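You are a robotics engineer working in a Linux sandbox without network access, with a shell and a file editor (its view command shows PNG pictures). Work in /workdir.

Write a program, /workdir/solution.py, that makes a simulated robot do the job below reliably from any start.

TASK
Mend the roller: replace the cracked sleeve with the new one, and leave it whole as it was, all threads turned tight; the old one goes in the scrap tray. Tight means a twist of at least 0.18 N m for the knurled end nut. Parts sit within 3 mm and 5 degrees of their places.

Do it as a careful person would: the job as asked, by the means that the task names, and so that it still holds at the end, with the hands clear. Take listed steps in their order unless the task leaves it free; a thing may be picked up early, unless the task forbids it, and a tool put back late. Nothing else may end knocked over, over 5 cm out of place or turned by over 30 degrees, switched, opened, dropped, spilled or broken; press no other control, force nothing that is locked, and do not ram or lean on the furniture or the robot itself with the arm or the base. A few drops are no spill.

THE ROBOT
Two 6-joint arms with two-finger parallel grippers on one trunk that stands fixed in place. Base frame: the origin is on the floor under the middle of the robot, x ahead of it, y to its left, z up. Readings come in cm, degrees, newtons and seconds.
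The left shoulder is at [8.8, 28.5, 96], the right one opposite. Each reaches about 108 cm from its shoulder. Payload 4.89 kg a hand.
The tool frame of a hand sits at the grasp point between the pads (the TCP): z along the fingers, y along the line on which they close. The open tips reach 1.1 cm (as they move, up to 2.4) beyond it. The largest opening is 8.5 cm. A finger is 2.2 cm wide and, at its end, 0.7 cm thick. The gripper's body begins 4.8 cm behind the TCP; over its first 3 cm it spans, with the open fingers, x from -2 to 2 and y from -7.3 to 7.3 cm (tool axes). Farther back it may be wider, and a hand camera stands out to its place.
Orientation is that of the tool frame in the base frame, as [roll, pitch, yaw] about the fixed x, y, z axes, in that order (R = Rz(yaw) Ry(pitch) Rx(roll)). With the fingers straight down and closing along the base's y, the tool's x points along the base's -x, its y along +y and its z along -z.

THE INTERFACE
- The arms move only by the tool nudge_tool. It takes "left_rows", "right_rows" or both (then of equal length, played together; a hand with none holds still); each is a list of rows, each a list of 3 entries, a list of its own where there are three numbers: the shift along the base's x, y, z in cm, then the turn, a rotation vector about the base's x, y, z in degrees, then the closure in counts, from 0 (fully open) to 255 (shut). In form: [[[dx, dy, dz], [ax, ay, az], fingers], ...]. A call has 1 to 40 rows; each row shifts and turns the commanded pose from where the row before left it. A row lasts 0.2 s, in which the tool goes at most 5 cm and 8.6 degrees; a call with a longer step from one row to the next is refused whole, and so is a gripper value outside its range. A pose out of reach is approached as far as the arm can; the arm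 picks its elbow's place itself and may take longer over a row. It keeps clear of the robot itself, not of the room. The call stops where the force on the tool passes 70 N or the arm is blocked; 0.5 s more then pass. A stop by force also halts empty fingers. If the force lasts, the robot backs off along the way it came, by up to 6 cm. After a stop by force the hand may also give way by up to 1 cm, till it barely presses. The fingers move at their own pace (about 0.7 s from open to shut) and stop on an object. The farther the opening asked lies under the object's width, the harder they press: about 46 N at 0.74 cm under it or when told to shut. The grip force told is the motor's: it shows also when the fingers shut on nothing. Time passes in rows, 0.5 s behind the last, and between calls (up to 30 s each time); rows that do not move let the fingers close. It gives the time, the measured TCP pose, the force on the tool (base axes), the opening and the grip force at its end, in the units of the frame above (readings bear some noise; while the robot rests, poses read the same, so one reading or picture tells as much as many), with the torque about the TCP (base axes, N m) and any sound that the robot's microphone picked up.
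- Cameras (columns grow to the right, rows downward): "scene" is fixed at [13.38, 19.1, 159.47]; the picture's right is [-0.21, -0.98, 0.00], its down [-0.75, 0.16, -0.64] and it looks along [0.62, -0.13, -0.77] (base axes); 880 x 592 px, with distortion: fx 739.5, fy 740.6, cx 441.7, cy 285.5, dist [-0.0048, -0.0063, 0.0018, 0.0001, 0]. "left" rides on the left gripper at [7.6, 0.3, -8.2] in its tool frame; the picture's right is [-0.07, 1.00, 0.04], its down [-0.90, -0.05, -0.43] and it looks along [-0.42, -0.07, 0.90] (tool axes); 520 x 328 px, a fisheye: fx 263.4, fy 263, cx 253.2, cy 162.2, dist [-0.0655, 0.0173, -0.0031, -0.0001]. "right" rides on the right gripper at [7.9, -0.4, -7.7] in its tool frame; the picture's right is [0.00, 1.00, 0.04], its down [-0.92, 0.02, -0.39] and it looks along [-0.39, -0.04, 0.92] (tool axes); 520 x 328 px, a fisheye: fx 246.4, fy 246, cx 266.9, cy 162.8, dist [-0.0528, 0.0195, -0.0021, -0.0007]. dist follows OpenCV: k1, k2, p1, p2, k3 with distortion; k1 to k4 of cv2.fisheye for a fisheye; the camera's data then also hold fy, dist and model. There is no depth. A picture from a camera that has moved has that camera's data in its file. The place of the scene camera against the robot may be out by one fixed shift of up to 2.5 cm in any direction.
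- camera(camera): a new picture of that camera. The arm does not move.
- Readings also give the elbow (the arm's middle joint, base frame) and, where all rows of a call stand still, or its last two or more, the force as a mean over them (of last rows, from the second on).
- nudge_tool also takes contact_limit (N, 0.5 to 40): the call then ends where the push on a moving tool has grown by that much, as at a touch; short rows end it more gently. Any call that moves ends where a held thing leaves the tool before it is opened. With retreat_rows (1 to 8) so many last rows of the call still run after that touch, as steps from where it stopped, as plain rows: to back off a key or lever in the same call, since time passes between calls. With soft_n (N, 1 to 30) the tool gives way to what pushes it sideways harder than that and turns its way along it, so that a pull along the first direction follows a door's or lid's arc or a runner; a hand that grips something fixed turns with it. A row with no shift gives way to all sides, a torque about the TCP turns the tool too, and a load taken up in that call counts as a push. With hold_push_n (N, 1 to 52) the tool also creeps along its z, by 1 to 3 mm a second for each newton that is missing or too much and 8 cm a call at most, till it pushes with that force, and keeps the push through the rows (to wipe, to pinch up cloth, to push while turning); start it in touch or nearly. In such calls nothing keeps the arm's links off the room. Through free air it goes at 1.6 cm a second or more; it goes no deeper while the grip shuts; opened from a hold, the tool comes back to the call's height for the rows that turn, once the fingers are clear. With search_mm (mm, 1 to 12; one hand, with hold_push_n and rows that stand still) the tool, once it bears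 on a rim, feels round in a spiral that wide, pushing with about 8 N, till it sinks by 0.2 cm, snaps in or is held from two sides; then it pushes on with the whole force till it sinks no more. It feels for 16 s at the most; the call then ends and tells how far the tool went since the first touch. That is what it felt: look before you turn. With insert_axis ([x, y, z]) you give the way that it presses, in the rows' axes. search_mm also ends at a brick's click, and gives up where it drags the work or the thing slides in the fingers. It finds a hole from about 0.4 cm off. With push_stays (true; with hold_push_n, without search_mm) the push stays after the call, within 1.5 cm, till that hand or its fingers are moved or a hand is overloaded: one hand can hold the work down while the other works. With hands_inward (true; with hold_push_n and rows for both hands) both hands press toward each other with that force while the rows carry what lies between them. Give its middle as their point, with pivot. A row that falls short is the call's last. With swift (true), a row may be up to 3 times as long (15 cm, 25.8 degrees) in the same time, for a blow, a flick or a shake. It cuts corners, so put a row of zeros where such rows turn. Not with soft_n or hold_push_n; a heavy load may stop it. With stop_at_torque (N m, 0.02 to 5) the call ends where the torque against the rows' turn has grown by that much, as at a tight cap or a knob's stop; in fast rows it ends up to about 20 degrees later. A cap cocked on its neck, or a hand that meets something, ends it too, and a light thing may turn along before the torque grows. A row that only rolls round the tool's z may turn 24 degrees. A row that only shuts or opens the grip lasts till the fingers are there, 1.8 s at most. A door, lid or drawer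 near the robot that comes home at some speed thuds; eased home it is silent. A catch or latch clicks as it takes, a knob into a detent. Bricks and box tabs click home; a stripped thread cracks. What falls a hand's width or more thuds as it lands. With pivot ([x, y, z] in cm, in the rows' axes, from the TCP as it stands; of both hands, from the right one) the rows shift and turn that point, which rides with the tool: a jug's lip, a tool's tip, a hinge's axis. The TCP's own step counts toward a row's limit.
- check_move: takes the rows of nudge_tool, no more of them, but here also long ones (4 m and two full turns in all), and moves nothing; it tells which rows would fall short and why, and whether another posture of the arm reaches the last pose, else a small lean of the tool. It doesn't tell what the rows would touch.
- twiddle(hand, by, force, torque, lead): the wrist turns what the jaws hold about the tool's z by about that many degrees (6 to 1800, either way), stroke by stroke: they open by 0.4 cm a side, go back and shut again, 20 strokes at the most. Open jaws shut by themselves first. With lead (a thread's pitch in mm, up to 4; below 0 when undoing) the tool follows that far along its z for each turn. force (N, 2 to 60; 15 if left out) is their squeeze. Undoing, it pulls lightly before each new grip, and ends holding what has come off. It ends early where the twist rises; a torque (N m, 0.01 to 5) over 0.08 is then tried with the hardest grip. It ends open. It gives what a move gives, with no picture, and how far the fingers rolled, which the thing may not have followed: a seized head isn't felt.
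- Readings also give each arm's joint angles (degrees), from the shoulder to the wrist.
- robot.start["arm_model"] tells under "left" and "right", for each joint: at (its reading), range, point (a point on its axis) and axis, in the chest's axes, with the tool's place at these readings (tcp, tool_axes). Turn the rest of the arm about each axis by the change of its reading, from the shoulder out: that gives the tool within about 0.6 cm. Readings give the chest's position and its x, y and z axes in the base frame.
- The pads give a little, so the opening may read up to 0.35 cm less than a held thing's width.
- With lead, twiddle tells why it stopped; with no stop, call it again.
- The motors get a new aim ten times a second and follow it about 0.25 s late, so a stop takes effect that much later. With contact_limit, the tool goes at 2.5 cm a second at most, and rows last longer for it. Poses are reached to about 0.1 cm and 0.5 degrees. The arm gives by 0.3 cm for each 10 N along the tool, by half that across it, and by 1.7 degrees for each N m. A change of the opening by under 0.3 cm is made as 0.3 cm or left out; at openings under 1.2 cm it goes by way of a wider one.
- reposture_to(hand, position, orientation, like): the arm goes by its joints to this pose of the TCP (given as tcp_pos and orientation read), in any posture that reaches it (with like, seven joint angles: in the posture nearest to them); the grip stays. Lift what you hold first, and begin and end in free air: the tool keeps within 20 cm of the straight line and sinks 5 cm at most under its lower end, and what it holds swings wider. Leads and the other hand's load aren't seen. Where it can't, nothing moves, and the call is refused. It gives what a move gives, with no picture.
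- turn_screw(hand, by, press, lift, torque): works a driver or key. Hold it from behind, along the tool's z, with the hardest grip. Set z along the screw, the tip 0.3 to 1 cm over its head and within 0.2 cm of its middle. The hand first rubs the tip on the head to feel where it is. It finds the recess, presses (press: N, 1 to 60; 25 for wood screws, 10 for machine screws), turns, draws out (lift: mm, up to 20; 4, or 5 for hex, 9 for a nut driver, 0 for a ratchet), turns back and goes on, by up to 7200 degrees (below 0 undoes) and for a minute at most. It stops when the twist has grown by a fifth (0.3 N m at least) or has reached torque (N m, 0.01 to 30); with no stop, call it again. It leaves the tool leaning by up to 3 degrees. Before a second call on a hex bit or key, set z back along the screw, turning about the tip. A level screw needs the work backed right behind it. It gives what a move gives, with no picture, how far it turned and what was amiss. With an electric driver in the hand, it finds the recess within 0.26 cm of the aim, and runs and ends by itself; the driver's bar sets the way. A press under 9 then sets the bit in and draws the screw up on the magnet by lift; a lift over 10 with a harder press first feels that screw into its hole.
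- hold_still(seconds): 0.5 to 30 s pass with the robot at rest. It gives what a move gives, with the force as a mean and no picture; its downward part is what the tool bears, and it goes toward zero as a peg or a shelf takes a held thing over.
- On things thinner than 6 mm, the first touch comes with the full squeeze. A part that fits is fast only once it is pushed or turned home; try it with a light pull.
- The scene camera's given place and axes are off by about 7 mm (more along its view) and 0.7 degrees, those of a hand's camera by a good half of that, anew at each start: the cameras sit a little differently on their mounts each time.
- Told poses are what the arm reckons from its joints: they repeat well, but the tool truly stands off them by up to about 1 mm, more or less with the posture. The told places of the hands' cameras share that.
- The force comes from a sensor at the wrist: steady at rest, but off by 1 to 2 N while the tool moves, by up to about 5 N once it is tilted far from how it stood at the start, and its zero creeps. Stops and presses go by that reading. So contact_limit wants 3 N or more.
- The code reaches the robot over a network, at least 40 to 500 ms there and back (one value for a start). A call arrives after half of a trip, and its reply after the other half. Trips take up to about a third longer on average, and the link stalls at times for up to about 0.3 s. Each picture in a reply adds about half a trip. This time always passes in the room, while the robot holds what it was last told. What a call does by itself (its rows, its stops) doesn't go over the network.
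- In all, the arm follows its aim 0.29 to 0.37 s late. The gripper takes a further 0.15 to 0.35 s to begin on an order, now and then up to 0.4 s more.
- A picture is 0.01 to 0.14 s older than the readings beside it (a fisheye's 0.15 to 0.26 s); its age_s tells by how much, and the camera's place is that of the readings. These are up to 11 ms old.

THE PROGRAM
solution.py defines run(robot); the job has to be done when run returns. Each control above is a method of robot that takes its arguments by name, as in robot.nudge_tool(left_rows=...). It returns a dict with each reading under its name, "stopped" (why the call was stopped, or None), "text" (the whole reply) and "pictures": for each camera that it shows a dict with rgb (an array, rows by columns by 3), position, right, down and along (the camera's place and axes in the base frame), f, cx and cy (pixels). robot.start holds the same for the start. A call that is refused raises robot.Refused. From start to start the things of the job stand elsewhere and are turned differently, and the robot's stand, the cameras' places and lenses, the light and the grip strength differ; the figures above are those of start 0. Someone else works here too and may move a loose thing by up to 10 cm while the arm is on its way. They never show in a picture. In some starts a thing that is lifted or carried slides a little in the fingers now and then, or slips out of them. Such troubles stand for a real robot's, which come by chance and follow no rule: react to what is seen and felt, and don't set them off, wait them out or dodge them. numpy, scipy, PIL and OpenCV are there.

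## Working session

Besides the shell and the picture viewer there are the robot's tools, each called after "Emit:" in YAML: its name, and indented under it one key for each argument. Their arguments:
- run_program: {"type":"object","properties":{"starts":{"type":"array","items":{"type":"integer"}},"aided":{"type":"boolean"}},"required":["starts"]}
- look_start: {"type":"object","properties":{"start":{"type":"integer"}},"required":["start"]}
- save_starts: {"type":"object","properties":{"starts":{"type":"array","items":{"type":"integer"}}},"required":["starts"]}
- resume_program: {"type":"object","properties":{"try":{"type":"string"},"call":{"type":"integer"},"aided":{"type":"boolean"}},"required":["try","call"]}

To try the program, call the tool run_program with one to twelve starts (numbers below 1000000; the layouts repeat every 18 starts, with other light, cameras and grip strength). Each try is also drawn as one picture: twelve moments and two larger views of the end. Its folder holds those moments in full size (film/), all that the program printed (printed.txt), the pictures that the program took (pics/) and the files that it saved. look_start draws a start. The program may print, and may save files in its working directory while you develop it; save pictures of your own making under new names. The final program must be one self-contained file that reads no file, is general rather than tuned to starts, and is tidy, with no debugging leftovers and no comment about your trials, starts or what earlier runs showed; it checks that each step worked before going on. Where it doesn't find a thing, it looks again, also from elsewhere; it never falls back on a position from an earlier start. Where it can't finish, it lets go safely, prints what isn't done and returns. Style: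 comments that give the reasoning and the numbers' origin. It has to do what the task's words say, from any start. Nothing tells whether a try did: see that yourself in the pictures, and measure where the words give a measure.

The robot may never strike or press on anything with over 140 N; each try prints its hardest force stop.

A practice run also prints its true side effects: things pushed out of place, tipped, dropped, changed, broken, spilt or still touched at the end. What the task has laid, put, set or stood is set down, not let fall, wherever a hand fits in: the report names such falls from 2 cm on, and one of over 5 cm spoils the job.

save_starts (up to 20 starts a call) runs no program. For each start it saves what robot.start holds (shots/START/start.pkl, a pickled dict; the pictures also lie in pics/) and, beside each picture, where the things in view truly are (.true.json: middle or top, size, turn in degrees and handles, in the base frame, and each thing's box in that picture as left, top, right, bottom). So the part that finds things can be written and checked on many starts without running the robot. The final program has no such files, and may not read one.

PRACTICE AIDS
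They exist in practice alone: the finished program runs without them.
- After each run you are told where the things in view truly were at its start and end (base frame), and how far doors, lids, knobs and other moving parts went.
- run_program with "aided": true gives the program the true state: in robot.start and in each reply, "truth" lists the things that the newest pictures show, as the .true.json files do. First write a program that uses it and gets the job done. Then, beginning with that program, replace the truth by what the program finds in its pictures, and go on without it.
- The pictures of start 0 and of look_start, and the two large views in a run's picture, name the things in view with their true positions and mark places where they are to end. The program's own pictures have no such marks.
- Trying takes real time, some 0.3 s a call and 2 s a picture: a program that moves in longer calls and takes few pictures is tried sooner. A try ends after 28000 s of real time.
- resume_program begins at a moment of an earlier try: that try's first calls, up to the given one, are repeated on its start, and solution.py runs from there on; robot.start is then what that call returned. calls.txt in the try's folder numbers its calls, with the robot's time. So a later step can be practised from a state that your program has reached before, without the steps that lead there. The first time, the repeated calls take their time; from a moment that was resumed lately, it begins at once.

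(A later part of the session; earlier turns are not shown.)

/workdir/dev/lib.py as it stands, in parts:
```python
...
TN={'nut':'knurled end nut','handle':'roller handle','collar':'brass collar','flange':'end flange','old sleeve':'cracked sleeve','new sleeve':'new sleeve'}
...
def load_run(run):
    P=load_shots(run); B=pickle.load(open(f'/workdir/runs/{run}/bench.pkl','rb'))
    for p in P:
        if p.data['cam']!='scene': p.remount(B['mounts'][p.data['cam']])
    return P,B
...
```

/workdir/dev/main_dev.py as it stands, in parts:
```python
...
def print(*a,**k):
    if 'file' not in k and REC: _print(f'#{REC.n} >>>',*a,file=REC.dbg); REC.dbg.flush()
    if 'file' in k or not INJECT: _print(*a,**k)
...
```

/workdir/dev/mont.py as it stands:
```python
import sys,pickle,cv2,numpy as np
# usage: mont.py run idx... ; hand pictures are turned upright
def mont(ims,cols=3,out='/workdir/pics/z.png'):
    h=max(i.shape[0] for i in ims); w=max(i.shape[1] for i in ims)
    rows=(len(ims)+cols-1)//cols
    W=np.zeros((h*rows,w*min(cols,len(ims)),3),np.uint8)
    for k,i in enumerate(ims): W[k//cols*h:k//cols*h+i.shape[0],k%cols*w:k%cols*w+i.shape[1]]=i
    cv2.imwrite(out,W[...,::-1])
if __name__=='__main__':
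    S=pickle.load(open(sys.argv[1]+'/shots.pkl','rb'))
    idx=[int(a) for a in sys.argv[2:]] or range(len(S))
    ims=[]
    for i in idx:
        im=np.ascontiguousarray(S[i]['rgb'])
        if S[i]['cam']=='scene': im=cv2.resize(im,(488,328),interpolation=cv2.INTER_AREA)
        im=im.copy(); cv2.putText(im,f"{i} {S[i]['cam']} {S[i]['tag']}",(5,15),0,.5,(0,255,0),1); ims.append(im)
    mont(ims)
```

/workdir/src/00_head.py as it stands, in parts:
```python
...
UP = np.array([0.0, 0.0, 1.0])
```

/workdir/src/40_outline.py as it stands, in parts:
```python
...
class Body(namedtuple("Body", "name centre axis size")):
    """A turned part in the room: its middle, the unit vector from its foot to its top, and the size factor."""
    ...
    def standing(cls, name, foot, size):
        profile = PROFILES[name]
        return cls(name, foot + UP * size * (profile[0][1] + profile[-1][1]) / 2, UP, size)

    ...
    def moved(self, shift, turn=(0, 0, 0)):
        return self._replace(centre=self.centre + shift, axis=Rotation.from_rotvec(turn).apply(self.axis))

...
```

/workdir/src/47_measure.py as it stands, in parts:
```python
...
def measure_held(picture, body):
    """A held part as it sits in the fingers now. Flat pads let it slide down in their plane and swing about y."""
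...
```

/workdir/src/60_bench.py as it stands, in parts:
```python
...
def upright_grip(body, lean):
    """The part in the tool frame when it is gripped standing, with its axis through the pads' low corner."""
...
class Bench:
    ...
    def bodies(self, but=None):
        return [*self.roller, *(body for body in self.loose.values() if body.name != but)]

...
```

```bash
cd /workdir; grep -n "nut" runs/014_start3/dbg.txt | grep -v changed | cut -c1-150 | head -12; n=$(grep "held nut" runs/014_start3/dbg.txt | tail -1 | cut -d' ' -f1 | tr -d '#'); sed -n "$((n-3)),$((n+52))p" runs/014_start3/log.txt | sed 's/nudge l//; s/{.*}//; s/, /,/g' | cut -c1-210
```

```text
9:#32 t56 s13 on_spindle nut err [-0.04 -0.03  0.03] tilt 0/0 0.87 0.78 -0.01
10:#66 t171 s14 held nut err [ 0.16 -0.22  0.14] tilt 0/0 
11:#68 t177 s15 held nut err [-0.22 -0.01  0.17] tilt 0/0 
12:#72 t183 s16 find_again nut err [ 0.09 -0.08 -0.05] tilt 0/0 0.91
56:#227 t463 s62 find_again nut err [ 0.03 -0.07 -0.05] tilt 0/0 0.93
57:#233 t473 s63 held nut err [ 0.03 -0.03 -0.03] tilt 0/0 
58:#236 t477 s64 held nut err [-0.01 -0.01  0.03] tilt 0/0 
59:#307 >>> Trouble: the nut does not get tight: the twist stays at 0.03 N m.
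60:#312 t606 s65 on_spindle nut err [ 0.05 -0.02  0.05] tilt 0/0 0.88 0.80 0.01
63:#324 t627 s71 on_spindle nut err [ 0.02 -0.03  0.05] tilt 0/0 0.87 0.78 0.00
64:#396 >>> Trouble: the nut does not get tight: the twist stays at 0.01 N m.
65:#401 t717 s72 on_spindle nut err [-0.04 -0.01  0.04] tilt 0/0 0.85 0.84 -0.01
233 472.7 camera left shot 63
234 475.1  6 [-0.01  0.03 -2.5 ]  [75.63,3.37,97.96] [-179.8,-0.2,161.1] F [-0.4,0.9,-0.3] T [-0.14,-0.05,0.02] w 2.4 52.9 
235 477.1  14 [ 0.   0.  -2.8]  [75.57,3.37,97.01] [-179.8,-0.2,161.1] F [-0.7,0.5,0.6] T [-0.1,-0.09,-0.01] w 2.4 52.5 stopped in row 8 (left hand): the force on the tool changed by as much as was asked; the c
236 477.1 camera left shot 64
237 478.8  1 [0 0 0]  [75.58,3.37,97.01] [-179.8,-0.2,161.1] F [-0.2,0.3,-0.1] T [-0.06,-0.04,0.0] w 4.16 0.1 
238 481.1  8 [-0.07  0.03 -0.  ]  [75.51,3.34,96.99] [-179.9,-0.2,-33.6] F [-0.2,0.4,-0.7] T [-0.06,-0.02,0.0] w 4.16 0.1 
239 482.8  1 [0 0 0]  [75.51,3.34,97.0] [-179.9,-0.2,-33.8] F [-0.1,0.2,-0.5] T [-0.03,-0.01,0.01] w 2.36 89.2 
240 486.0  13 [-0.01  0.11 -0.1 ]  [75.5,3.47,96.9] [180.0,-0.4,46.1] F [-0.4,0.2,2.3] T [-0.04,-0.09,0.0] w 2.36 89.5 
241 486.9  1 [ 0.01 -0.01 -0.  ]  [75.53,3.48,96.9] [-179.9,-0.2,37.9] F [0.5,0.0,1.9] T [-0.01,-0.02,0.02] w 2.36 89.4 
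242 488.2  1 [0 0 0]  [75.54,3.48,96.85] [-179.9,-0.2,37.9] F [0.2,0.1,0.0] T [-0.02,0.03,-0.01] w 3.4 0.1 
243 491.4  13 [ 0.  -0.1  0. ]  [75.5,3.36,96.89] [179.9,-0.3,-33.9] F [-0.4,0.3,-0.9] T [-0.07,-0.07,0.0] w 3.4 0.0 
244 492.9  1 [0 0 0]  [75.5,3.36,96.89] [-179.8,0.2,-33.9] F [-0.2,0.4,-0.5] T [-0.02,0.0,0.02] w 2.36 90.5 
245 496.2  13 [-0.01  0.07 -0.1 ]  [75.47,3.43,96.8] [-179.9,0.1,45.8] F [-0.1,0.5,2.0] T [-0.1,-0.07,0.01] w 2.36 89.9 
246 497.0  1 [ 0.01 -0.01 -0.  ]  [75.46,3.42,96.79] [-179.9,0.1,37.6] F [0.7,0.1,2.3] T [-0.01,0.07,0.02] w 2.36 90.0 
247 498.3  1 [0 0 0]  [75.47,3.42,96.67] [-179.9,0.1,38.0] F [0.1,0.7,-0.9] T [-0.11,0.02,0.01] w 3.4 0.0 
248 501.6  13 [ 0.   -0.07  0.  ]  [75.55,3.23,96.76] [-179.9,-0.1,-33.8] F [-0.1,0.0,-0.3] T [-0.01,-0.02,-0.01] w 3.4 0.2 
249 503.2  1 [0 0 0]  [75.56,3.24,96.76] [-179.9,-0.1,-34.3] F [0.1,0.0,-0.7] T [0.01,0.0,0.0] w 2.36 90.6 
250 506.5  13 [-0.02  0.24 -0.1 ]  [75.59,3.52,96.67] [179.8,-0.1,46.0] F [0.7,0.6,1.8] T [-0.01,-0.23,0.02] w 2.36 89.8 
251 507.4  1 [ 0.02 -0.02 -0.  ]  [75.53,3.48,96.66] [179.8,-0.3,37.9] F [0.8,0.5,2.6] T [-0.08,0.0,0.01] w 2.36 89.6 
252 508.7  1 [0 0 0]  [75.52,3.48,96.55] [180.0,0.2,37.8] F [0.4,0.1,0.1] T [-0.02,0.04,0.0] w 3.4 0.1 
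253 511.9  13 [ 0.01 -0.22  0.  ]  [75.55,3.21,96.61] [-179.8,-0.1,-34.1] F [-0.2,-0.3,-0.5] T [0.03,-0.01,-0.01] w 3.4 0.0 
254 513.4  1 [0 0 0]  [75.53,3.21,96.63] [-179.8,-0.1,-34.0] F [-0.2,0.2,-0.1] T [-0.01,-0.03,0.01] w 2.36 89.5 
255 516.7  13 [-0.02  0.22 -0.1 ]  [75.56,3.43,96.53] [-180.0,-0.3,45.8] F [0.8,0.8,2.1] T [0.11,-0.24,0.01] w 2.36 89.2 
256 517.5  1 [ 0.02 -0.02 -0.  ]  [75.57,3.42,96.52] [-180.0,-0.3,37.8] F [1.1,0.6,2.3] T [0.05,-0.21,0.01] w 2.36 89.6 
257 518.8  1 [0 0 0]  [75.54,3.41,96.48] [-180.0,-0.3,37.8] F [-0.5,-0.2,-0.8] T [0.01,-0.06,-0.01] w 3.4 0.2 
258 522.1  13 [ 0.01 -0.21  0.  ]  [75.54,3.19,96.43] [-179.9,-0.1,-34.3] F [-0.1,0.3,-0.1] T [-0.06,-0.02,0.01] w 3.4 0.0 
259 524.0  1 [0 0 0]  [75.55,3.2,96.45] [-179.9,-0.1,-34.3] F [0.0,0.5,0.1] T [-0.06,-0.02,0.02] w 2.36 90.0 
260 527.2  13 [-0.03  0.25 -0.1 ]  [75.49,3.43,96.36] [179.8,-0.4,45.6] F [1.3,1.0,-0.1] T [0.01,-0.2,0.01] w 2.36 90.3 
261 528.1  1 [ 0.02 -0.02 -0.  ]  [75.47,3.4,96.36] [179.8,-0.5,37.9] F [0.6,0.5,0.3] T [-0.01,-0.16,0.0] w 2.36 90.0 
262 529.4  1 [0 0 0]  [75.49,3.41,96.37] [179.9,0.0,37.9] F [0.1,-0.1,-0.6] T [-0.01,0.0,0.0] w 3.4 0.1 
263 532.6  13 [ 0.01 -0.23  0.  ]  [75.54,3.1,96.3] [180.0,0.0,-34.0] F [0.0,-0.4,-0.6] T [0.03,-0.01,0.0] w 3.4 0.1 
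264 534.1  1 [0 0 0]  [75.54,3.1,96.31] [180.0,0.0,-34.1] F [0.0,-0.2,-0.1] T [0.03,-0.01,0.01] w 2.36 89.4 
265 537.4  13 [-0.03  0.31 -0.1 ]  [75.53,3.41,96.21] [179.6,-0.5,45.7] F [1.0,-0.9,-0.7] T [-0.19,-0.4,0.0] w 2.36 89.7 
266 538.2  1 [ 0.02 -0.03 -0.  ]  [75.58,3.39,96.21] [179.7,-0.4,37.8] F [0.8,-0.7,-0.9] T [-0.16,-0.36,0.01] w 2.36 89.8 
267 539.5  1 [0 0 0]  [75.51,3.34,96.23] [-179.9,-0.2,37.8] F [-0.3,0.6,-1.2] T [-0.11,-0.05,-0.01] w 3.4 0.0 
268 542.9  13 [ 0.01 -0.29  0.  ]  [75.51,3.14,96.16] [-179.8,-0.1,-34.5] F [0.3,0.2,-0.6] T [-0.04,0.04,0.01] w 3.4 0.0 
269 544.3  1 [0 0 0]  [75.49,3.13,96.21] [-179.8,-0.1,-34.4] F [0.2,0.5,-0.1] T [-0.06,-0.01,0.01] w 2.36 89.9 
270 547.6  13 [-0.02  0.24 -0.1 ]  [75.51,3.43,96.14] [179.8,-0.4,45.4] F [1.3,1.1,2.6] T [-0.01,-0.2,0.02] w 2.36 89.7 
271 548.5  1 [ 0.02 -0.02 -0.  ]  [75.5,3.35,96.16] [-180.0,-0.4,37.7] F [1.8,1.3,2.8] T [0.22,-0.16,0.01] w 2.36 89.4 
272 549.7  1 [0 0 0]  [75.52,3.37,96.02] [-179.9,0.0,37.6] F [-0.3,-0.4,-0.6] T [0.05,-0.05,0.0] w 3.4 0.0 
273 553.0  13 [ 0.01 -0.22  0.  ]  [75.51,3.16,96.03] [-179.9,-0.1,-34.3] F [0.1,0.3,-0.3] T [-0.05,0.02,0.0] w 3.4 0.1 
274 554.5  1 [0 0 0]  [75.51,3.15,96.12] [-179.9,-0.1,-34.3] F [-0.2,0.2,0.3] T [-0.03,-0.06,0.01] w 2.36 89.9 
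275 557.8  13 [-0.02  0.25 -0.1 ]  [75.48,3.36,96.04] [179.7,-0.6,45.3] F [1.2,0.0,2.2] T [0.14,-0.36,0.01] w 2.36 89.6 
276 558.6  1 [ 0.02 -0.02 -0.  ]  [75.53,3.36,96.04] [179.8,-0.5,37.5] F [1.0,0.5,2.8] T [0.1,-0.22,0.03] w 2.36 89.5 
277 559.9  1 [0 0 0]  [75.44,3.34,95.94] [180.0,0.0,37.4] F [0.0,0.2,-1.1] T [-0.04,0.0,0.0] w 3.4 0.1 
278 563.1  13 [ 0.01 -0.23  0.02]  [75.48,3.14,95.96] [179.9,-0.1,-34.5] F [-0.3,0.2,-0.4] T [-0.05,-0.05,0.0] w 3.4 0.0 
279 564.6  1 [0 0 0]  [75.49,3.14,95.97] [179.9,-0.1,-34.5] F [-0.1,0.5,-0.3] T [-0.06,-0.05,0.01] w 2.36 89.7 
280 565.5  13 [-0.02  0.23 -0.1 ]  [75.49,3.09,95.99] [-179.8,-0.1,-39.2] F [0.5,0.9,-0.8] T [-0.04,-0.17,-0.05] w 2.36 89.9 stopped in row 2 (left hand): the torque grew by the amount asked; the commanded pose
281 566.4  1 [-0.01 -0.01 -0.  ]  [75.52,3.12,95.99] [180.0,0.0,-45.8] F [0.6,0.3,-0.6] T [0.06,-0.22,0.05] w 2.36 90.1 
282 567.6  1 [0 0 0]  [75.52,3.12,95.99] [180.0,0.0,-45.8] F [0.0,0.1,-1.1] T [-0.04,-0.01,0.01] w 3.4 0.2 
283 568.5  1 [-0.02  0.34  0.24]  [75.53,3.44,96.17] [-180.0,0.0,-32.9] F [0.2,-0.2,-0.7] T [0.01,0.02,-0.01] w 3.4 0.2 
284 570.0  1 [0 0 0]  [75.52,3.44,96.21] [-180.0,0.0,-32.9] F [0.3,-0.7,-0.3] T [0.08,0.04,-0.01] w 2.4 89.9 
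285 572.4  13 [-0.    0.05 -0.1 ]  [75.4,3.46,96.13] [-179.8,0.0,163.3] F [-0.5,0.2,-0.2] T [-0.11,-0.02,-0.28] w 2.4 89.0 stopped in row 10 (left hand): the torque grew by the amount asked; the commanded pose 
286 573.2  1 [ 0. -0. -0.]  [75.41,3.47,96.13] [-179.8,0.0,156.0] F [0.1,0.0,-0.5] T [-0.04,-0.05,0.02] w 2.4 89.5 
287 574.5  1 [0 0 0]  [75.41,3.47,96.13] [-179.8,0.0,156.0] F [0.1,0.2,-0.5] T [-0.06,0.01,0.0] w 3.44 0.0 
288 576.8  8 [ 0.06 -0.05  0.1 ]  [75.49,3.36,96.24] [-179.9,0.0,-33.6] F [-0.3,0.0,-0.7] T [-0.01,-0.04,0.0] w 3.44 0.0 
```

```bash
cd /workdir; sed -n 280,290p runs/014_start3/calls.txt | cut -c1-250; for s in 3 0 8; do echo == $s; n=$(grep "held nut" runs/014_start$s/dbg.txt | tail -1 | cut -d' ' -f1 | tr -d '#'); sed -n "$n,\$p" runs/014_start$s/log.txt | python3 -c "
import sys,re
out=[]
for l in sys.stdin:
    m=re.search(r'^(\d+) .* (\d+) \[.*\[([^\]]*)\] \[([^\]]*)\] F \[([^\]]*)\] T \[([^\]]*)\] w (\S+) (\S+) ?(.*)',l)
    if m and float(m[8])>5 and 'swift' in l:
        T=m[6].split(', '); out.append(f\"{m[1]}:{float(m[4].split(', ')[2]):.0f}°/{T[2]}{'*' if m[9] else ''}\")
print(' '.join(out[:75])); print('...',' '.join(out[-14:]))
"; done
```

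```text
280 565.5 s nudge_tool
281 566.4 s nudge_tool
282 567.6 s nudge_tool
283 568.5 s nudge_tool
284 570.0 s nudge_tool
285 572.4 s nudge_tool
286 573.2 s nudge_tool
287 574.5 s nudge_tool
288 576.8 s nudge_tool
289 578.5 s nudge_tool
290 579.3 s nudge_tool
== 3
240:46°/0.0 241:38°/0.02 245:46°/0.01 246:38°/0.02 250:46°/0.02 251:38°/0.01 255:46°/0.01 256:38°/0.01 260:46°/0.01 261:38°/0.0 265:46°/0.0 266:38°/0.01 270:45°/0.02 271:38°/0.01 275:45°/0.01 276:38°/0.03 280:-39°/-0.05* 281:-46°/0.05 285:163°/-0.28* 286:156°/0.02 290:-37°/-0.41* 291:-43°/0.01 295:-36°/-0.58* 296:-42°/0.01 300:-36°/-0.71* 301:-43°/0.01 305:-38°/-0.96* 306:-44°/0.03 329:-39°/-1.06* 330:-44°/0.03 334:-38°/-0.99* 335:-43°/0.02 339:-39°/-1.09* 340:-44°/0.01 344:-39°/-1.07* 345:-44°/0.01 349:-39°/-1.09* 350:-44°/0.02 354:-39°/-1.06* 355:-43°/0.01 359:-37°/-1.02* 360:-43°/0.03 364:-39°/-1.09* 365:-44°/0.01 369:-39°/-1.07* 370:-44°/0.02 374:-40°/-1.08* 375:-44°/0.02 379:-37°/-0.93* 380:-43°/0.01 384:-39°/-1.1* 385:-44°/0.01 389:-39°/-1.09* 390:-45°/0.02 394:-39°/-1.11* 395:-44°/0.02 418:-39°/-1.09* 419:-43°/0.01 423:-37°/-1.0* 424:-43°/0.01 428:-39°/-1.08* 429:-44°/0.02 433:-39°/-1.09* 434:-44°/0.01 438:-39°/-1.1* 439:-44°/0.02 443:-40°/-1.09* 444:-44°/0.0 448:-37°/-0.97* 449:-43°/0.02 453:-38°/-1.09* 454:-44°/0.01 458:-39°/-1.12* 459:-44°/0.01 463:-39°/-1.09*
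... 720:-39°/-1.11* 721:-45°/-0.01 725:-38°/-1.09* 726:-44°/0.0 730:-38°/-1.05* 731:-43°/0.0 735:-38°/-1.12* 736:-44°/0.01 740:-39°/-1.11* 741:-44°/0.0 745:-39°/-1.12* 746:-44°/0.0 750:-39°/-1.1* 751:-44°/0.01
== 0
248:48°/0.02 249:40°/0.02 253:48°/0.02 254:40°/0.03 258:48°/0.02 259:40°/0.02 263:48°/0.02 264:40°/0.02 268:48°/0.0 269:40°/0.03 273:48°/0.0 274:40°/0.01 278:47°/0.03 279:39°/0.03 283:-153°/-0.32* 284:-160°/0.02 288:-35°/-0.37* 289:-42°/0.01 293:-34°/-0.35* 294:-41°/0.02 298:-35°/-0.34* 299:-41°/0.03 303:-33°/-0.34* 304:-40°/0.02 308:-34°/-0.35* 309:-41°/0.02 313:-34°/-0.34* 314:-42°/0.03 337:-34°/-0.35* 338:-41°/0.04 342:-34°/-0.32* 343:-40°/0.01 347:-34°/-0.32* 348:-41°/0.02 352:-34°/-0.34* 353:-41°/0.02 357:-33°/-0.29* 358:-40°/0.04 362:-34°/-0.32* 363:-42°/0.03 367:-34°/-0.35* 368:-41°/0.02 372:-34°/-0.36* 373:-41°/0.04 377:-34°/-0.29* 378:-41°/0.02 382:-33°/-0.33* 383:-40°/0.02 387:-34°/-0.36* 388:-41°/0.04 392:-34°/-0.32* 393:-41°/0.02 397:-32°/-0.1* 398:-40°/0.03 402:-33°/-0.33* 403:-40°/0.04 426:-34°/-0.35* 427:-41°/0.03 431:-35°/-0.35* 432:-42°/0.04 436:-34°/-0.33* 437:-41°/0.04 441:-34°/-0.31* 442:-40°/0.03 446:-34°/-0.35* 447:-41°/0.04 451:-34°/-0.32* 452:-41°/0.01 456:-35°/-0.33* 457:-42°/0.04 461:-34°/-0.3* 462:-41°/0.03 466:-35°/-0.33* 467:-41°/0.05 471:-33°/-0.33*
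... 620:-41°/0.03 624:-33°/-0.31* 625:-41°/0.01 629:-34°/-0.33* 630:-41°/0.02 634:-34°/-0.33* 635:-41°/0.02 639:-34°/-0.35* 640:-41°/0.02 644:-34°/-0.36* 645:-41°/0.03 649:-34°/-0.34* 650:-40°/0.05 651:-48°/0.44
== 8
224:54°/0.01 225:46°/0.01 229:54°/0.03 230:46°/0.02 234:54°/0.02 235:46°/0.01 239:54°/0.02 240:46°/0.03 244:53°/0.02 245:45°/0.03 249:53°/0.0 250:46°/0.02 254:53°/0.03 255:46°/0.03 259:-133°/-0.26* 260:-139°/0.05 264:-27°/-0.32* 265:-33°/0.03 269:-27°/-0.32* 270:-34°/0.04 274:-29°/-0.31* 275:-35°/0.05 279:-28°/-0.31* 280:-34°/0.03 284:-28°/-0.3* 285:-34°/0.03 289:-27°/-0.34* 290:-34°/0.04 313:-29°/-0.36* 314:-35°/0.04 318:-28°/-0.33* 319:-34°/0.04 323:-26°/-0.34* 324:-33°/0.05 328:-28°/-0.37* 329:-35°/0.04 333:-29°/-0.35* 334:-35°/0.04 338:-29°/-0.32* 339:-35°/0.05 343:-27°/-0.37* 344:-34°/0.02 348:-28°/-0.34* 349:-34°/0.03 353:-27°/-0.4* 354:-34°/0.04 358:-28°/-0.39* 359:-34°/0.03 363:-28°/-0.41* 364:-35°/0.03 368:-28°/-0.42* 369:-35°/0.04 373:-27°/-0.46* 374:-34°/0.05 378:-28°/-0.61* 379:-34°/0.03 402:-29°/-0.5* 403:-35°/0.04 407:-28°/-0.79* 408:-34°/0.03 412:-30°/-0.88* 413:-36°/0.04 417:-29°/-0.85* 418:-35°/0.06 422:-29°/-0.81* 423:-36°/0.04 427:-30°/-0.94* 428:-36°/0.02 432:-29°/-0.96* 433:-35°/0.03 437:-30°/-0.95* 438:-36°/0.04 442:-30°/-0.96* 443:-35°/0.04 447:-30°/-0.95*
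... 507:-35°/0.04 511:-28°/-0.91* 512:-34°/0.04 516:-30°/-0.97* 517:-35°/0.03 521:-29°/-0.97* 522:-34°/0.01 526:-29°/-0.9* 527:-36°/0.02 531:-30°/-0.93* 532:-36°/0.02 536:-29°/-0.92* 537:-35°/0.05 538:-42°/0.8
```

```bash
cd /workdir; grep -B6 "sticks over" runs/014_start0/dbg.txt | cut -c1-150; grep -B4 -A12 "new sleeve left" runs/014_start12/dbg.txt | cut -c1-170; for r in runs/01[1-4]*; do for n in $(grep "left the fingers" $r/dbg.txt | cut -d' ' -f1 | tr -d '#'); do echo $r; sed -n "$((n-2)),$((n))p" $r/log.txt | grep -v camera| sed 's/{.*}//; s/, /,/g' | cut -c1-250; done; done
```

```text
#134 t301 s37 changed   flange [[81.4, 1.9], [73.9, 16.3], [87.7, -8.3], [83.2, -14.6]] 5
#134 t301 s37 changed   old sleeve [[87.1, -11.9], [80.8, 2.5]] 2
#135 t308 s37 miss   [-0.1   0.17 -0.22]
#136 t308 s38 find_again new sleeve err [ 0.06 -0.05 -0.07] tilt 0/0 0.99
#142 t319 s39 held new sleeve err [-0.02  0.02 -0.06] tilt 0/0 
#146 t330 s40 held new sleeve err [ 0.05 -0.   -0.14] tilt 0/0 
#146 >>> Trouble: the new sleeve sticks over its seat.
#147 t336 s43 changed   collar [[65.4, -25.5], [51.3, -38.7], [60.0, -37.5], [70.2, -12.3]] 7
#147 t336 s43 changed   flange [[71.7, -21.9], [70.5, -12.6], [51.3, -38.1], [60.0, -36.9]] 7
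#147 t336 s43 changed   old sleeve [[55.8, -41.1], [70.2, -12.3]] 2
#149 t343 s44 find_again new sleeve err [ 0.08 -0.09 -0.01] tilt 0/0 0.88
#154 >>> Trouble: the new sleeve left the fingers.
#157 t357 s45 on_spindle new sleeve NONE true [31.5, 13.4, 1.5] 90 0.10 0.00 -0.26
#159 t359 s46 on_spindle new sleeve NONE true [31.5, 13.4, 1.5] 90 0.10 0.00 -0.06
#174 t387 s51 spot   red 5 [ 56.44 -39.35  72.12] 0.97
#174 t387 s51 changed   nut [[64.8, -18.3], [51.3, -38.4], [60.3, -37.5], [70.5, -12.3]] 7
#174 t387 s51 changed   handle [[72.6, -13.2], [51.3, -38.1], [60.3, -36.9], [59.1, -45.3]] 7
#174 t387 s51 changed   collar [[65.4, -25.5], [51.3, -38.7], [60.3, -37.8], [70.5, -12.3]] 8
#174 t387 s51 changed   flange [[71.7, -21.9], [70.2, -12.3], [51.3, -38.1], [49.8, 0.6]] 8
#174 t387 s51 changed   old sleeve [[56.1, -41.1], [69.9, -12.3], [50.1, -0.0], [56.7, -4.2]] 4
#174 t387 s51 changed   new sleeve [[51.6, -36.9], [60.0, -35.7], [69.9, -12.3], [50.1, -0.0]] 5
#180 t399 s54 recognise new sleeve NONE true [31.5, 13.4, 1.5] 90 [ 51.64 -36.95  75.98] None
#186 t416 s57 recognise new sleeve NONE true [31.5, 13.4, 1.5] 90 [ 60.04 -35.75  75.98] None
#192 t433 s60 recognise new sleeve NONE true [31.5, 13.4, 1.5] 90 [ 69.94 -12.35  75.98] None
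runs/011_start0
91 215.1 nudge l 19 [0.   0.   9.02]  [67.31,9.34,99.47] [179.8,-0.1,163.4] F [-0.5,-0.1,-0.6] T [0.0,-0.08,0.0] w 1.92 26.9 
93 218.0 nudge l 16 [ 17.32  -1.75 -22.18]  [84.54,7.53,98.69] [179.8,-0.2,165.3] F [-0.5,0.0,0.1] T [-0.01,-0.07,0.0] w 1.4 0.0 stopped in row 8 (left hand): the held thing left the tool; the commanded pose is now the measured one
runs/011_start12
117 268.1 nudge r 36 [ 0.    0.   17.89]  [56.86,-11.88,103.32] [-179.5,45.0,-162.3] F [0.6,0.4,-3.2] T [-0.04,-0.06,-0.04] w 4.4 33.7 
119 270.8 nudge r 19 [ -1.27 -27.4  -19.15]  [56.04,-28.14,103.32] [-179.8,45.0,161.7] F [0.1,0.7,-0.1] T [-0.13,-0.03,-0.08] w 4.08 0.1 stopped in row 7 (right hand): the held thing left the tool; the commanded pose is now the measured one
runs/012_start12
104 234.1 nudge r 5 [ 0.   0.  -1.5]  [57.33,-11.72,89.43] [-179.8,25.0,-162.2] F [0.3,0.6,0.2] T [-0.1,0.05,-0.01] w 4.95 0.1 
105 235.7 nudge r 1 [0 0 0]  [57.34,-11.74,89.44] [-179.8,25.0,-162.2] F [0.5,0.4,0.0] T [-0.09,0.05,-0.01] w 2.0 36.4 
106 239.1 nudge r 21 [ 0.   0.  10.2]  [57.34,-11.73,96.16] [-179.8,25.1,-162.2] F [-0.1,0.3,-0.8] T [-0.05,-0.07,-0.03] w 1.52 0.0 stopped in row 14 (right hand): the held thing left the tool; the commanded pose is now the measured one
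runs/013_start0
91 211.9 nudge l 19 [0. 0. 9.]  [67.29,9.36,99.49] [-179.9,-0.1,163.2] F [-0.1,-0.7,0.0] T [0.09,-0.02,-0.01] w 1.92 26.3 
93 216.1 nudge l 17 [ -6.75  16.22 -22.14]  [60.54,25.63,85.22] [-179.9,-0.2,176.9] F [0.1,0.4,0.2] T [-0.06,0.01,0.02] w 1.36 0.1 stopped in row 14 (left hand): the held thing left the tool; the commanded pose is now the measured one
runs/014_start12
104 242.5 nudge r 21 [ 0.   0.  10.2]  [57.23,-11.89,99.68] [179.9,24.9,-162.8] F [0.3,0.5,-1.4] T [-0.07,-0.03,-0.03] w 2.0 37.7 
106 247.4 nudge r 17 [ 14.98 -10.25 -21.83]  [72.19,-22.08,77.88] [180.0,24.5,-159.5] F [0.6,0.5,0.2] T [-0.09,0.09,0.0] w 1.52 0.0 stopped in row 17 (right hand): the held thing left the tool; the commanded pose is now the measured one
runs/014_start12
152 349.6 nudge r 1 [0 0 0]  [54.06,-0.63,78.98] [179.8,45.1,-151.6] F [1.1,0.6,2.9] T [-0.1,0.04,-0.04] w 4.55 41.3 
153 351.1 nudge r 3 [0. 0. 4.]  [54.04,-0.63,82.93] [179.8,45.1,-151.6] F [0.2,0.6,-3.5] T [-0.03,-0.13,-0.06] w 4.6 34.2 
154 354.6 nudge r 14 [  2.91 -11.33  20.77]  [56.88,-11.51,103.71] [179.6,45.0,-162.4] F [0.5,1.0,-0.6] T [-0.13,-0.03,-0.1] w 4.05 0.1 stopped in row 14 (right hand): the held thing left the tool; the commanded pose is now the measured one
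```

View /workdir/runs/014_start12/film.png

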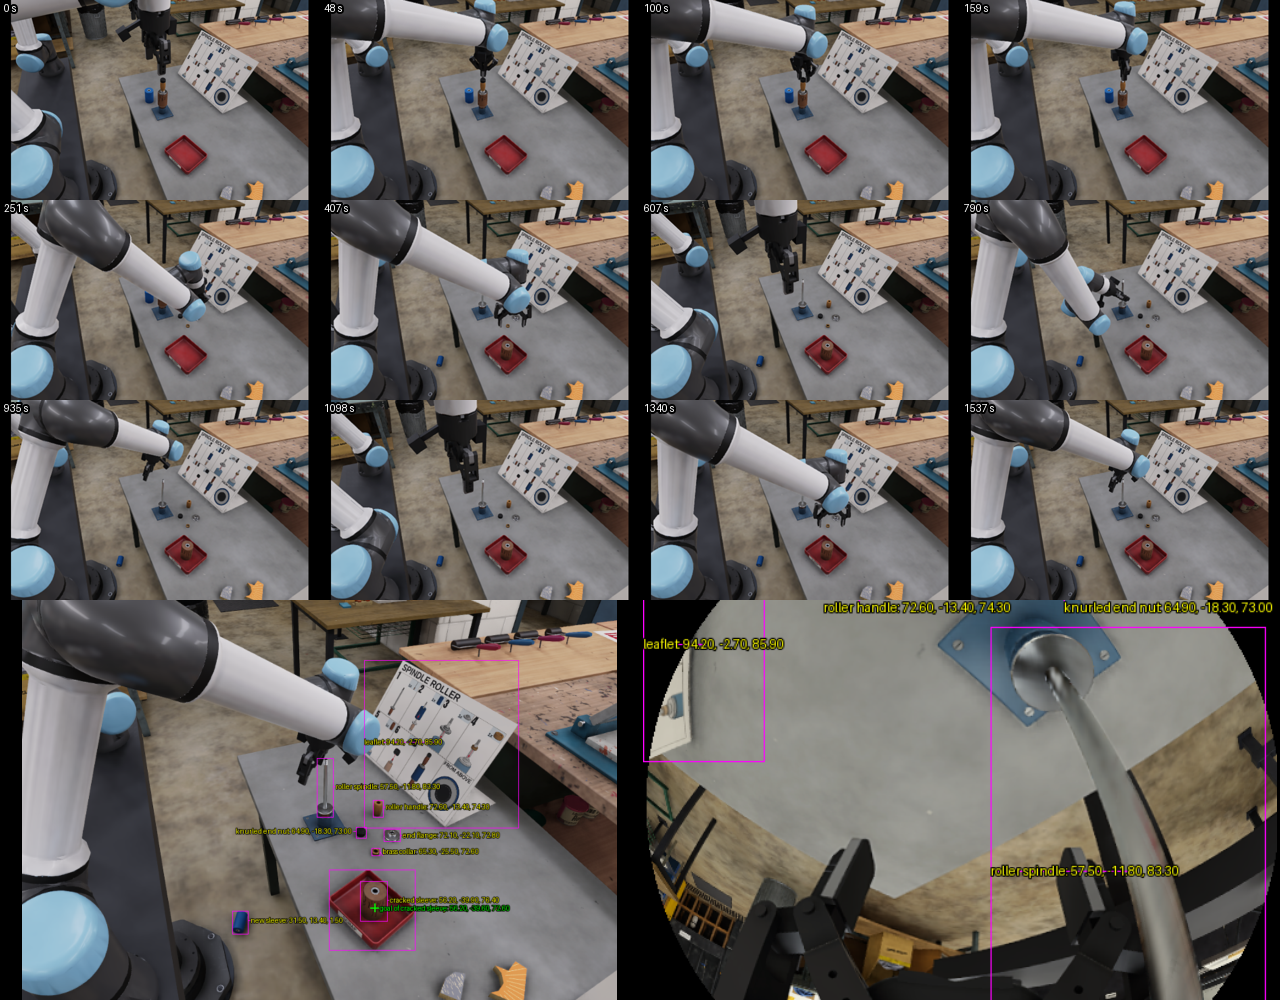

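```bash
cd /workdir; sed -n "141,150p" runs/014_start0/log.txt | sed 's/, /,/g' | cut -c1-230; grep -h "held" runs/014*/dbg.txt | grep -v "err \[ *-\?0.0\?[0-9]\? *-\?0.0\?[0-9]\? *-\?0.0\?[0-9]\? *\]" | cut -c1-120 | head -40
```

```text
141 318.6 nudge l 14 [10.76 -6.27 21.03]  [66.47,9.56,104.48] [180.0,45.4,163.3] F [-3.7,0.4,0.7] T [0.07,-0.03,0.11] w 4.56 26.0 
142 318.6 camera left shot 39
143 321.2 nudge l 6 [-0.05 -0.06 -2.5 ] {'contact_limit': 8.0} [66.48,9.51,101.92] [180.0,45.4,163.3] F [-3.3,0.4,0.8] T [0.08,0.0,0.09] w 4.56 25.8 
144 324.7 nudge l 14 [ 0.   0.  -2.8] {'contact_limit': 4.0} [66.45,9.53,99.11] [180.0,45.4,163.3] F [-3.6,-0.6,0.3] T [0.18,-0.11,0.22] w 4.56 25.7 
145 330.0 nudge l 26 [  0.     0.   -12.66] {'contact_limit': 4.0} [66.54,9.54,89.0] [180.0,45.4,163.3] F [-3.3,-0.3,-0.2] T [0.13,-0.12,0.18] w 4.56 25.3 stopped in row 23 (left hand): the force on the tool changed by as much as 
146 330.0 camera left shot 40
147 337.4 nudge l 30 [ 0.    0.   14.93] {'contact_limit': 12} [66.51,9.52,104.01] [180.0,45.4,163.3] F [-4.1,-1.0,-0.3] T [0.18,-0.18,0.24] w 4.56 24.8 
148 337.4 camera left shot 41
149 339.0 nudge l 1 [0. 0. 0.]  [66.51,9.51,103.98] [180.0,45.4,163.3] F [-4.0,-0.8,-0.2] T [0.17,-0.16,0.22] w 4.56 25.2 
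150 342.4 nudge l 13 [-10.12  -1.68 -19.88]  [56.33,7.78,84.22] [-179.9,45.4,158.9] F [-3.7,-0.2,0.8] T [0.17,-0.05,0.2] w 4.56 25.7 
#66 t159 s14 held nut err [ 0.08 -0.06  0.24] tilt 0/0 
#92 t212 s22 held collar err [-0.06 -0.03  0.18] tilt 0/0 MOVED [ 0.   -0.01  0.21]
#94 t217 s23 held collar err [-0.03 -0.05  0.12] tilt 0/0 
#107 t242 s27 held flange err [ 0.02  0.   -0.11] tilt 0/0 
#146 t330 s40 held new sleeve err [ 0.05 -0.   -0.14] tilt 0/0 
#148 t337 s41 held new sleeve err [ 0.12 -0.02 -0.03] tilt 0/0 
#190 t421 s54 held flange err [ 0.18 -0.04 -0.09] tilt 0/0 
#195 t432 s55 held flange err [ 0.06  0.01 -0.11] tilt 0/1 
#207 t451 s58 held collar err [ 0.11 -0.03 -0.13] tilt 0/0 
#212 t462 s59 held collar err [ 0.08 -0.06 -0.17] tilt 0/0 
#241 t512 s66 held nut err [ 0.07 -0.09 -0.17] tilt 0/0 
#244 t517 s67 held nut err [ 0.1  -0.01 -0.16] tilt 0/0 
#66 t163 s14 held nut err [-0.44  0.01  0.21] tilt 0/1 
#68 t170 s15 held nut err [ 0.5   0.05 -0.55] tilt 0/1 MOVED [-0.01  0.   -0.8 ]
#79 t190 s18 held handle err [ 0.11 -0.02  0.03] tilt 0/0 
#66 t171 s14 held nut err [ 0.16 -0.22  0.14] tilt 0/0 
#68 t177 s15 held nut err [-0.22 -0.01  0.17] tilt 0/0 
#131 t296 s36 held old sleeve err [ 0.3   0.17 -0.21] tilt 9/0 MOVED [ 0.28  0.09 -0.22]
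#133 t297 s37 held old sleeve err [ 0.31  0.17 -0.18] tilt 9/0 
#135 t302 s38 held old sleeve err [ 0.38  0.01 -0.2 ] tilt 9/0 
#199 t417 s55 held collar err [-0.01  0.04  0.12] tilt 0/0 MOVED [-0.   -0.02  0.22]
#204 t426 s56 held collar err [ 0.09 -0.08  0.23] tilt 0/0 
#68 t189 s15 held nut err [-0.01 -0.06  0.11] tilt 0/0 
#94 t246 s23 held collar err [-0.02 -0.13  0.06] tilt 0/0 
#142 t362 s39 held new sleeve err [-0.14 -0.15  0.04] tilt 0/0 
#164 t414 s44 held flange err [-0.13 -0.03 -0.02] tilt 0/0 
#183 t451 s48 held collar err [-0.05 -0.12 -0.01] tilt 0/0 
#200 t487 s52 held handle err [-0.1  -0.04  0.13] tilt 0/0 
#217 t521 s56 held nut err [-0.11 -0.13  0.08] tilt 0/0 
```

```bash
cd /workdir/dev && cat > t15.py <<'E'
from lib import *
import sys
# true in-hand height against the planned grip
for run in sys.argv[1:]:
    run=run.split('/')[-1]
    P,B=load_run(run); out=[]
    for i,p in enumerate(P):
        d=p.data
        if not d.get('load'): continue
        n=d['load'][0]
        if TN[n] not in d['fresh']: continue
        t=d['truth'][TN[n]]
        if t['tilt']>45: continue
        ax=d['Rt']; lean=np.degrees(np.arccos(-ax[2,2])); lean=min((0,25,45),key=lambda l:abs(l-lean))
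        h=upright_grip(Body.standing(n,np.zeros(3),B['size']),float(lean))
        e=np.array(t['centre'])-(d['tcp']+ax@h.centre)
        if abs(e[2])>0.2 or t['tilt']>2: out.append(f"s{i} {n} dz {e[2]:.2f} tilt {t['tilt']}")
    print(run,out)
E
python3 t15.py ../runs/01[1-4]*
```

```text
011_start0 ['s14 nut dz -0.33 tilt 0', 's15 nut dz -0.35 tilt 9']
011_start12 ['s14 nut dz -0.32 tilt 1', 's15 nut dz -0.30 tilt 0']
011_start3 ['s14 nut dz -0.32 tilt 1', 's15 nut dz -0.36 tilt 9']
011_start8 ['s14 nut dz -0.32 tilt 1', 's15 nut dz -0.29 tilt 0', 's40 old sleeve dz -0.22 tilt 0']
012_start0 ['s14 nut dz -0.29 tilt 0', 's15 nut dz -0.27 tilt 0']
012_start12 ['s14 nut dz -0.39 tilt 1', 's15 nut dz -0.37 tilt 1', 's16 nut dz -0.36 tilt 1']
012_start3 ['s14 nut dz -0.29 tilt 0', 's15 nut dz -0.24 tilt 0']
012_start8 ['s14 nut dz -0.33 tilt 0', 's15 nut dz -0.31 tilt 0']
013_start0 ['s14 nut dz -0.37 tilt 0', 's15 nut dz -0.32 tilt 9']
013_start12 ['s14 nut dz -0.39 tilt 1', 's15 nut dz -0.40 tilt 1', 's16 nut dz -0.30 tilt 0', 's19 handle dz -0.46 tilt 1', 's20 handle dz -0.39 tilt 0']
013_start3 ['s14 nut dz -0.34 tilt 0', 's15 nut dz -0.32 tilt 0']
013_start8 ['s14 nut dz -0.47 tilt 0', 's15 nut dz -0.35 tilt 0']
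014_start0 ['s14 nut dz -0.39 tilt 0', 's15 nut dz -0.37 tilt 0']
014_start12 ['s14 nut dz -0.38 tilt 1', 's15 nut dz -0.41 tilt 1']
014_start3 ['s14 nut dz -0.29 tilt 0', 's15 nut dz -0.32 tilt 0']
014_start8 ['s14 nut dz -0.31 tilt 0', 's15 nut dz -0.34 tilt 0']
```

```bash
cd /workdir/dev && cat > t16.py <<'E'
from lib import *
import sys,collections,lib
F=fit_outlines; L=[]
def fo(*a,**k): L.append(F(*a,**k)); return L[-1]
lib.fit_outlines=fo
R=collections.defaultdict(list)
for run in sys.argv[1:]:
    run=run.split('/')[-1]
    P,B=load_run(run); seen=collections.Counter()
    for i,p in enumerate(P):
        d=p.data
        if not d.get('load'): continue
        b=Body(*d['load']); n=b.name; t=d['truth'][TN[n]]
        if TN[n] not in d['fresh'] or t['tilt']>2 or b.axis[2]<0.999: continue
        seen[n]+=1
        if seen[n]>5: continue
        c=np.array(t['centre'])
        if n=='nut' and i<20: b=b._replace(centre=c)
        for case,g in (('true',b),('slide.5',b.moved(UP*.5)),('swing',b.moved(np.zeros(3),np.radians(12)*d['Rt'][:,1]))):
            L.clear(); o=measure_held(p,g)
            R[n,case].append((o.centre[2]-c[2],np.degrees(np.arccos(min(1,o.axis[2]))),L[0].support,L[-1].support,L[0].bodies[0].centre[2]-c[2]))
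for k in sorted(R):
    a=np.array(R[k]); q=lambda j:np.percentile(a[:,j],[0,50,100]); print(k,len(a),'dz',q(0),'tilt',q(1),'straight',q(2),'swung',q(3),'rawdz',q(4))
E
python3 t16.py ../runs/014* ../runs/013* ../runs/012*
```

```text
('collar', 'slide.5') 29 dz [-0.07  0.07  0.21] tilt [0.02 0.16 0.55] straight [0.69 0.91 0.95] swung [0.69 0.88 0.96] rawdz [-0.07  0.07  0.21]
('collar', 'swing') 29 dz [-0.26 -0.13  0.05] tilt [ 0.11  5.64 11.7 ] straight [0.37 0.52 0.59] swung [0.59 0.82 1.  ] rawdz [-0.33  0.09  0.21]
('collar', 'true') 29 dz [-0.17  0.03  0.23] tilt [0.02 0.16 0.55] straight [0.76 0.91 0.96] swung [0.64 0.87 1.  ] rawdz [-0.07  0.07  0.22]
('flange', 'slide.5') 27 dz [-0.06  0.03  0.11] tilt [0.   0.18 0.53] straight [0.74 0.87 0.93] swung [0.72 0.88 0.92] rawdz [-0.06  0.03  0.11]
('flange', 'swing') 27 dz [-0.52 -0.14  0.11] tilt [ 0.69 11.71 12.3 ] straight [0.58 0.63 0.72] swung [0.68 0.82 0.9 ] rawdz [-0.52 -0.    0.11]
('flange', 'true') 27 dz [-0.11 -0.03  0.11] tilt [0.   0.18 0.53] straight [0.74 0.87 0.92] swung [0.74 0.88 0.92] rawdz [-0.06  0.03  0.11]
('handle', 'slide.5') 30 dz [-0.04  0.07  0.37] tilt [0.01 0.15 0.53] straight [0.71 0.93 0.96] swung [0.58 0.92 0.98] rawdz [-0.04  0.07  0.37]
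('handle', 'swing') 30 dz [-0.19  0.22  0.56] tilt [ 0.15  0.78 11.9 ] straight [0.25 0.41 0.6 ] swung [0.68 0.91 1.  ] rawdz [-0.19 -0.04  0.75]
('handle', 'true') 30 dz [-0.08  0.    0.45] tilt [0.01 0.15 0.53] straight [0.66 0.92 0.97] swung [0.78 0.92 0.97] rawdz [-0.01  0.08  0.37]
('new sleeve', 'slide.5') 9 dz [-0.04  0.02  0.09] tilt [0.14 0.29 0.49] straight [0.73 0.97 1.  ] swung [0.72 0.89 0.99] rawdz [-0.04  0.02  0.09]
('new sleeve', 'swing') 9 dz [-0.18 -0.12 -0.02] tilt [3.65 4.12 4.41] straight [0.38 0.58 0.67] swung [0.93 0.95 0.98] rawdz [-0.    0.03  0.15]
('new sleeve', 'true') 9 dz [-0.14 -0.02  0.07] tilt [0.14 0.29 0.49] straight [0.73 0.97 1.  ] swung [0.72 0.89 0.99] rawdz [-0.04  0.02  0.09]
('nut', 'slide.5') 31 dz [-0.19  0.02  0.14] tilt [0.02 0.14 0.63] straight [0.38 0.78 0.92] swung [0.51 0.74 0.93] rawdz [-0.19  0.02  0.14]
('nut', 'swing') 31 dz [-0.32  0.    0.1 ] tilt [ 2.02 12.01 12.23] straight [0.33 0.66 0.74] swung [0.47 0.76 0.95] rawdz [-0.16  0.05  0.18]
('nut', 'true') 31 dz [-0.17  0.    0.1 ] tilt [0.02 0.14 0.63] straight [0.39 0.77 0.92] swung [0.45 0.78 0.94] rawdz [-0.19  0.02  0.14]
('old sleeve', 'slide.5') 33 dz [-0.23  0.06  0.91] tilt [ 0.    0.15 10.67] straight [0.35 0.9  1.  ] swung [0.54 0.89 0.99] rawdz [-0.06  0.07  0.91]
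('old sleeve', 'swing') 33 dz [-0.21 -0.05  0.05] tilt [0.11 3.8  5.57] straight [0.39 0.47 0.62] swung [0.82 0.96 1.  ] rawdz [-0.06  0.05  0.35]
('old sleeve', 'true') 33 dz [-0.28 -0.02  0.09] tilt [ 0.    0.16 10.31] straight [0.46 0.92 1.  ] swung [0.73 0.94 0.99] rawdz [-0.06  0.06  0.19]
```

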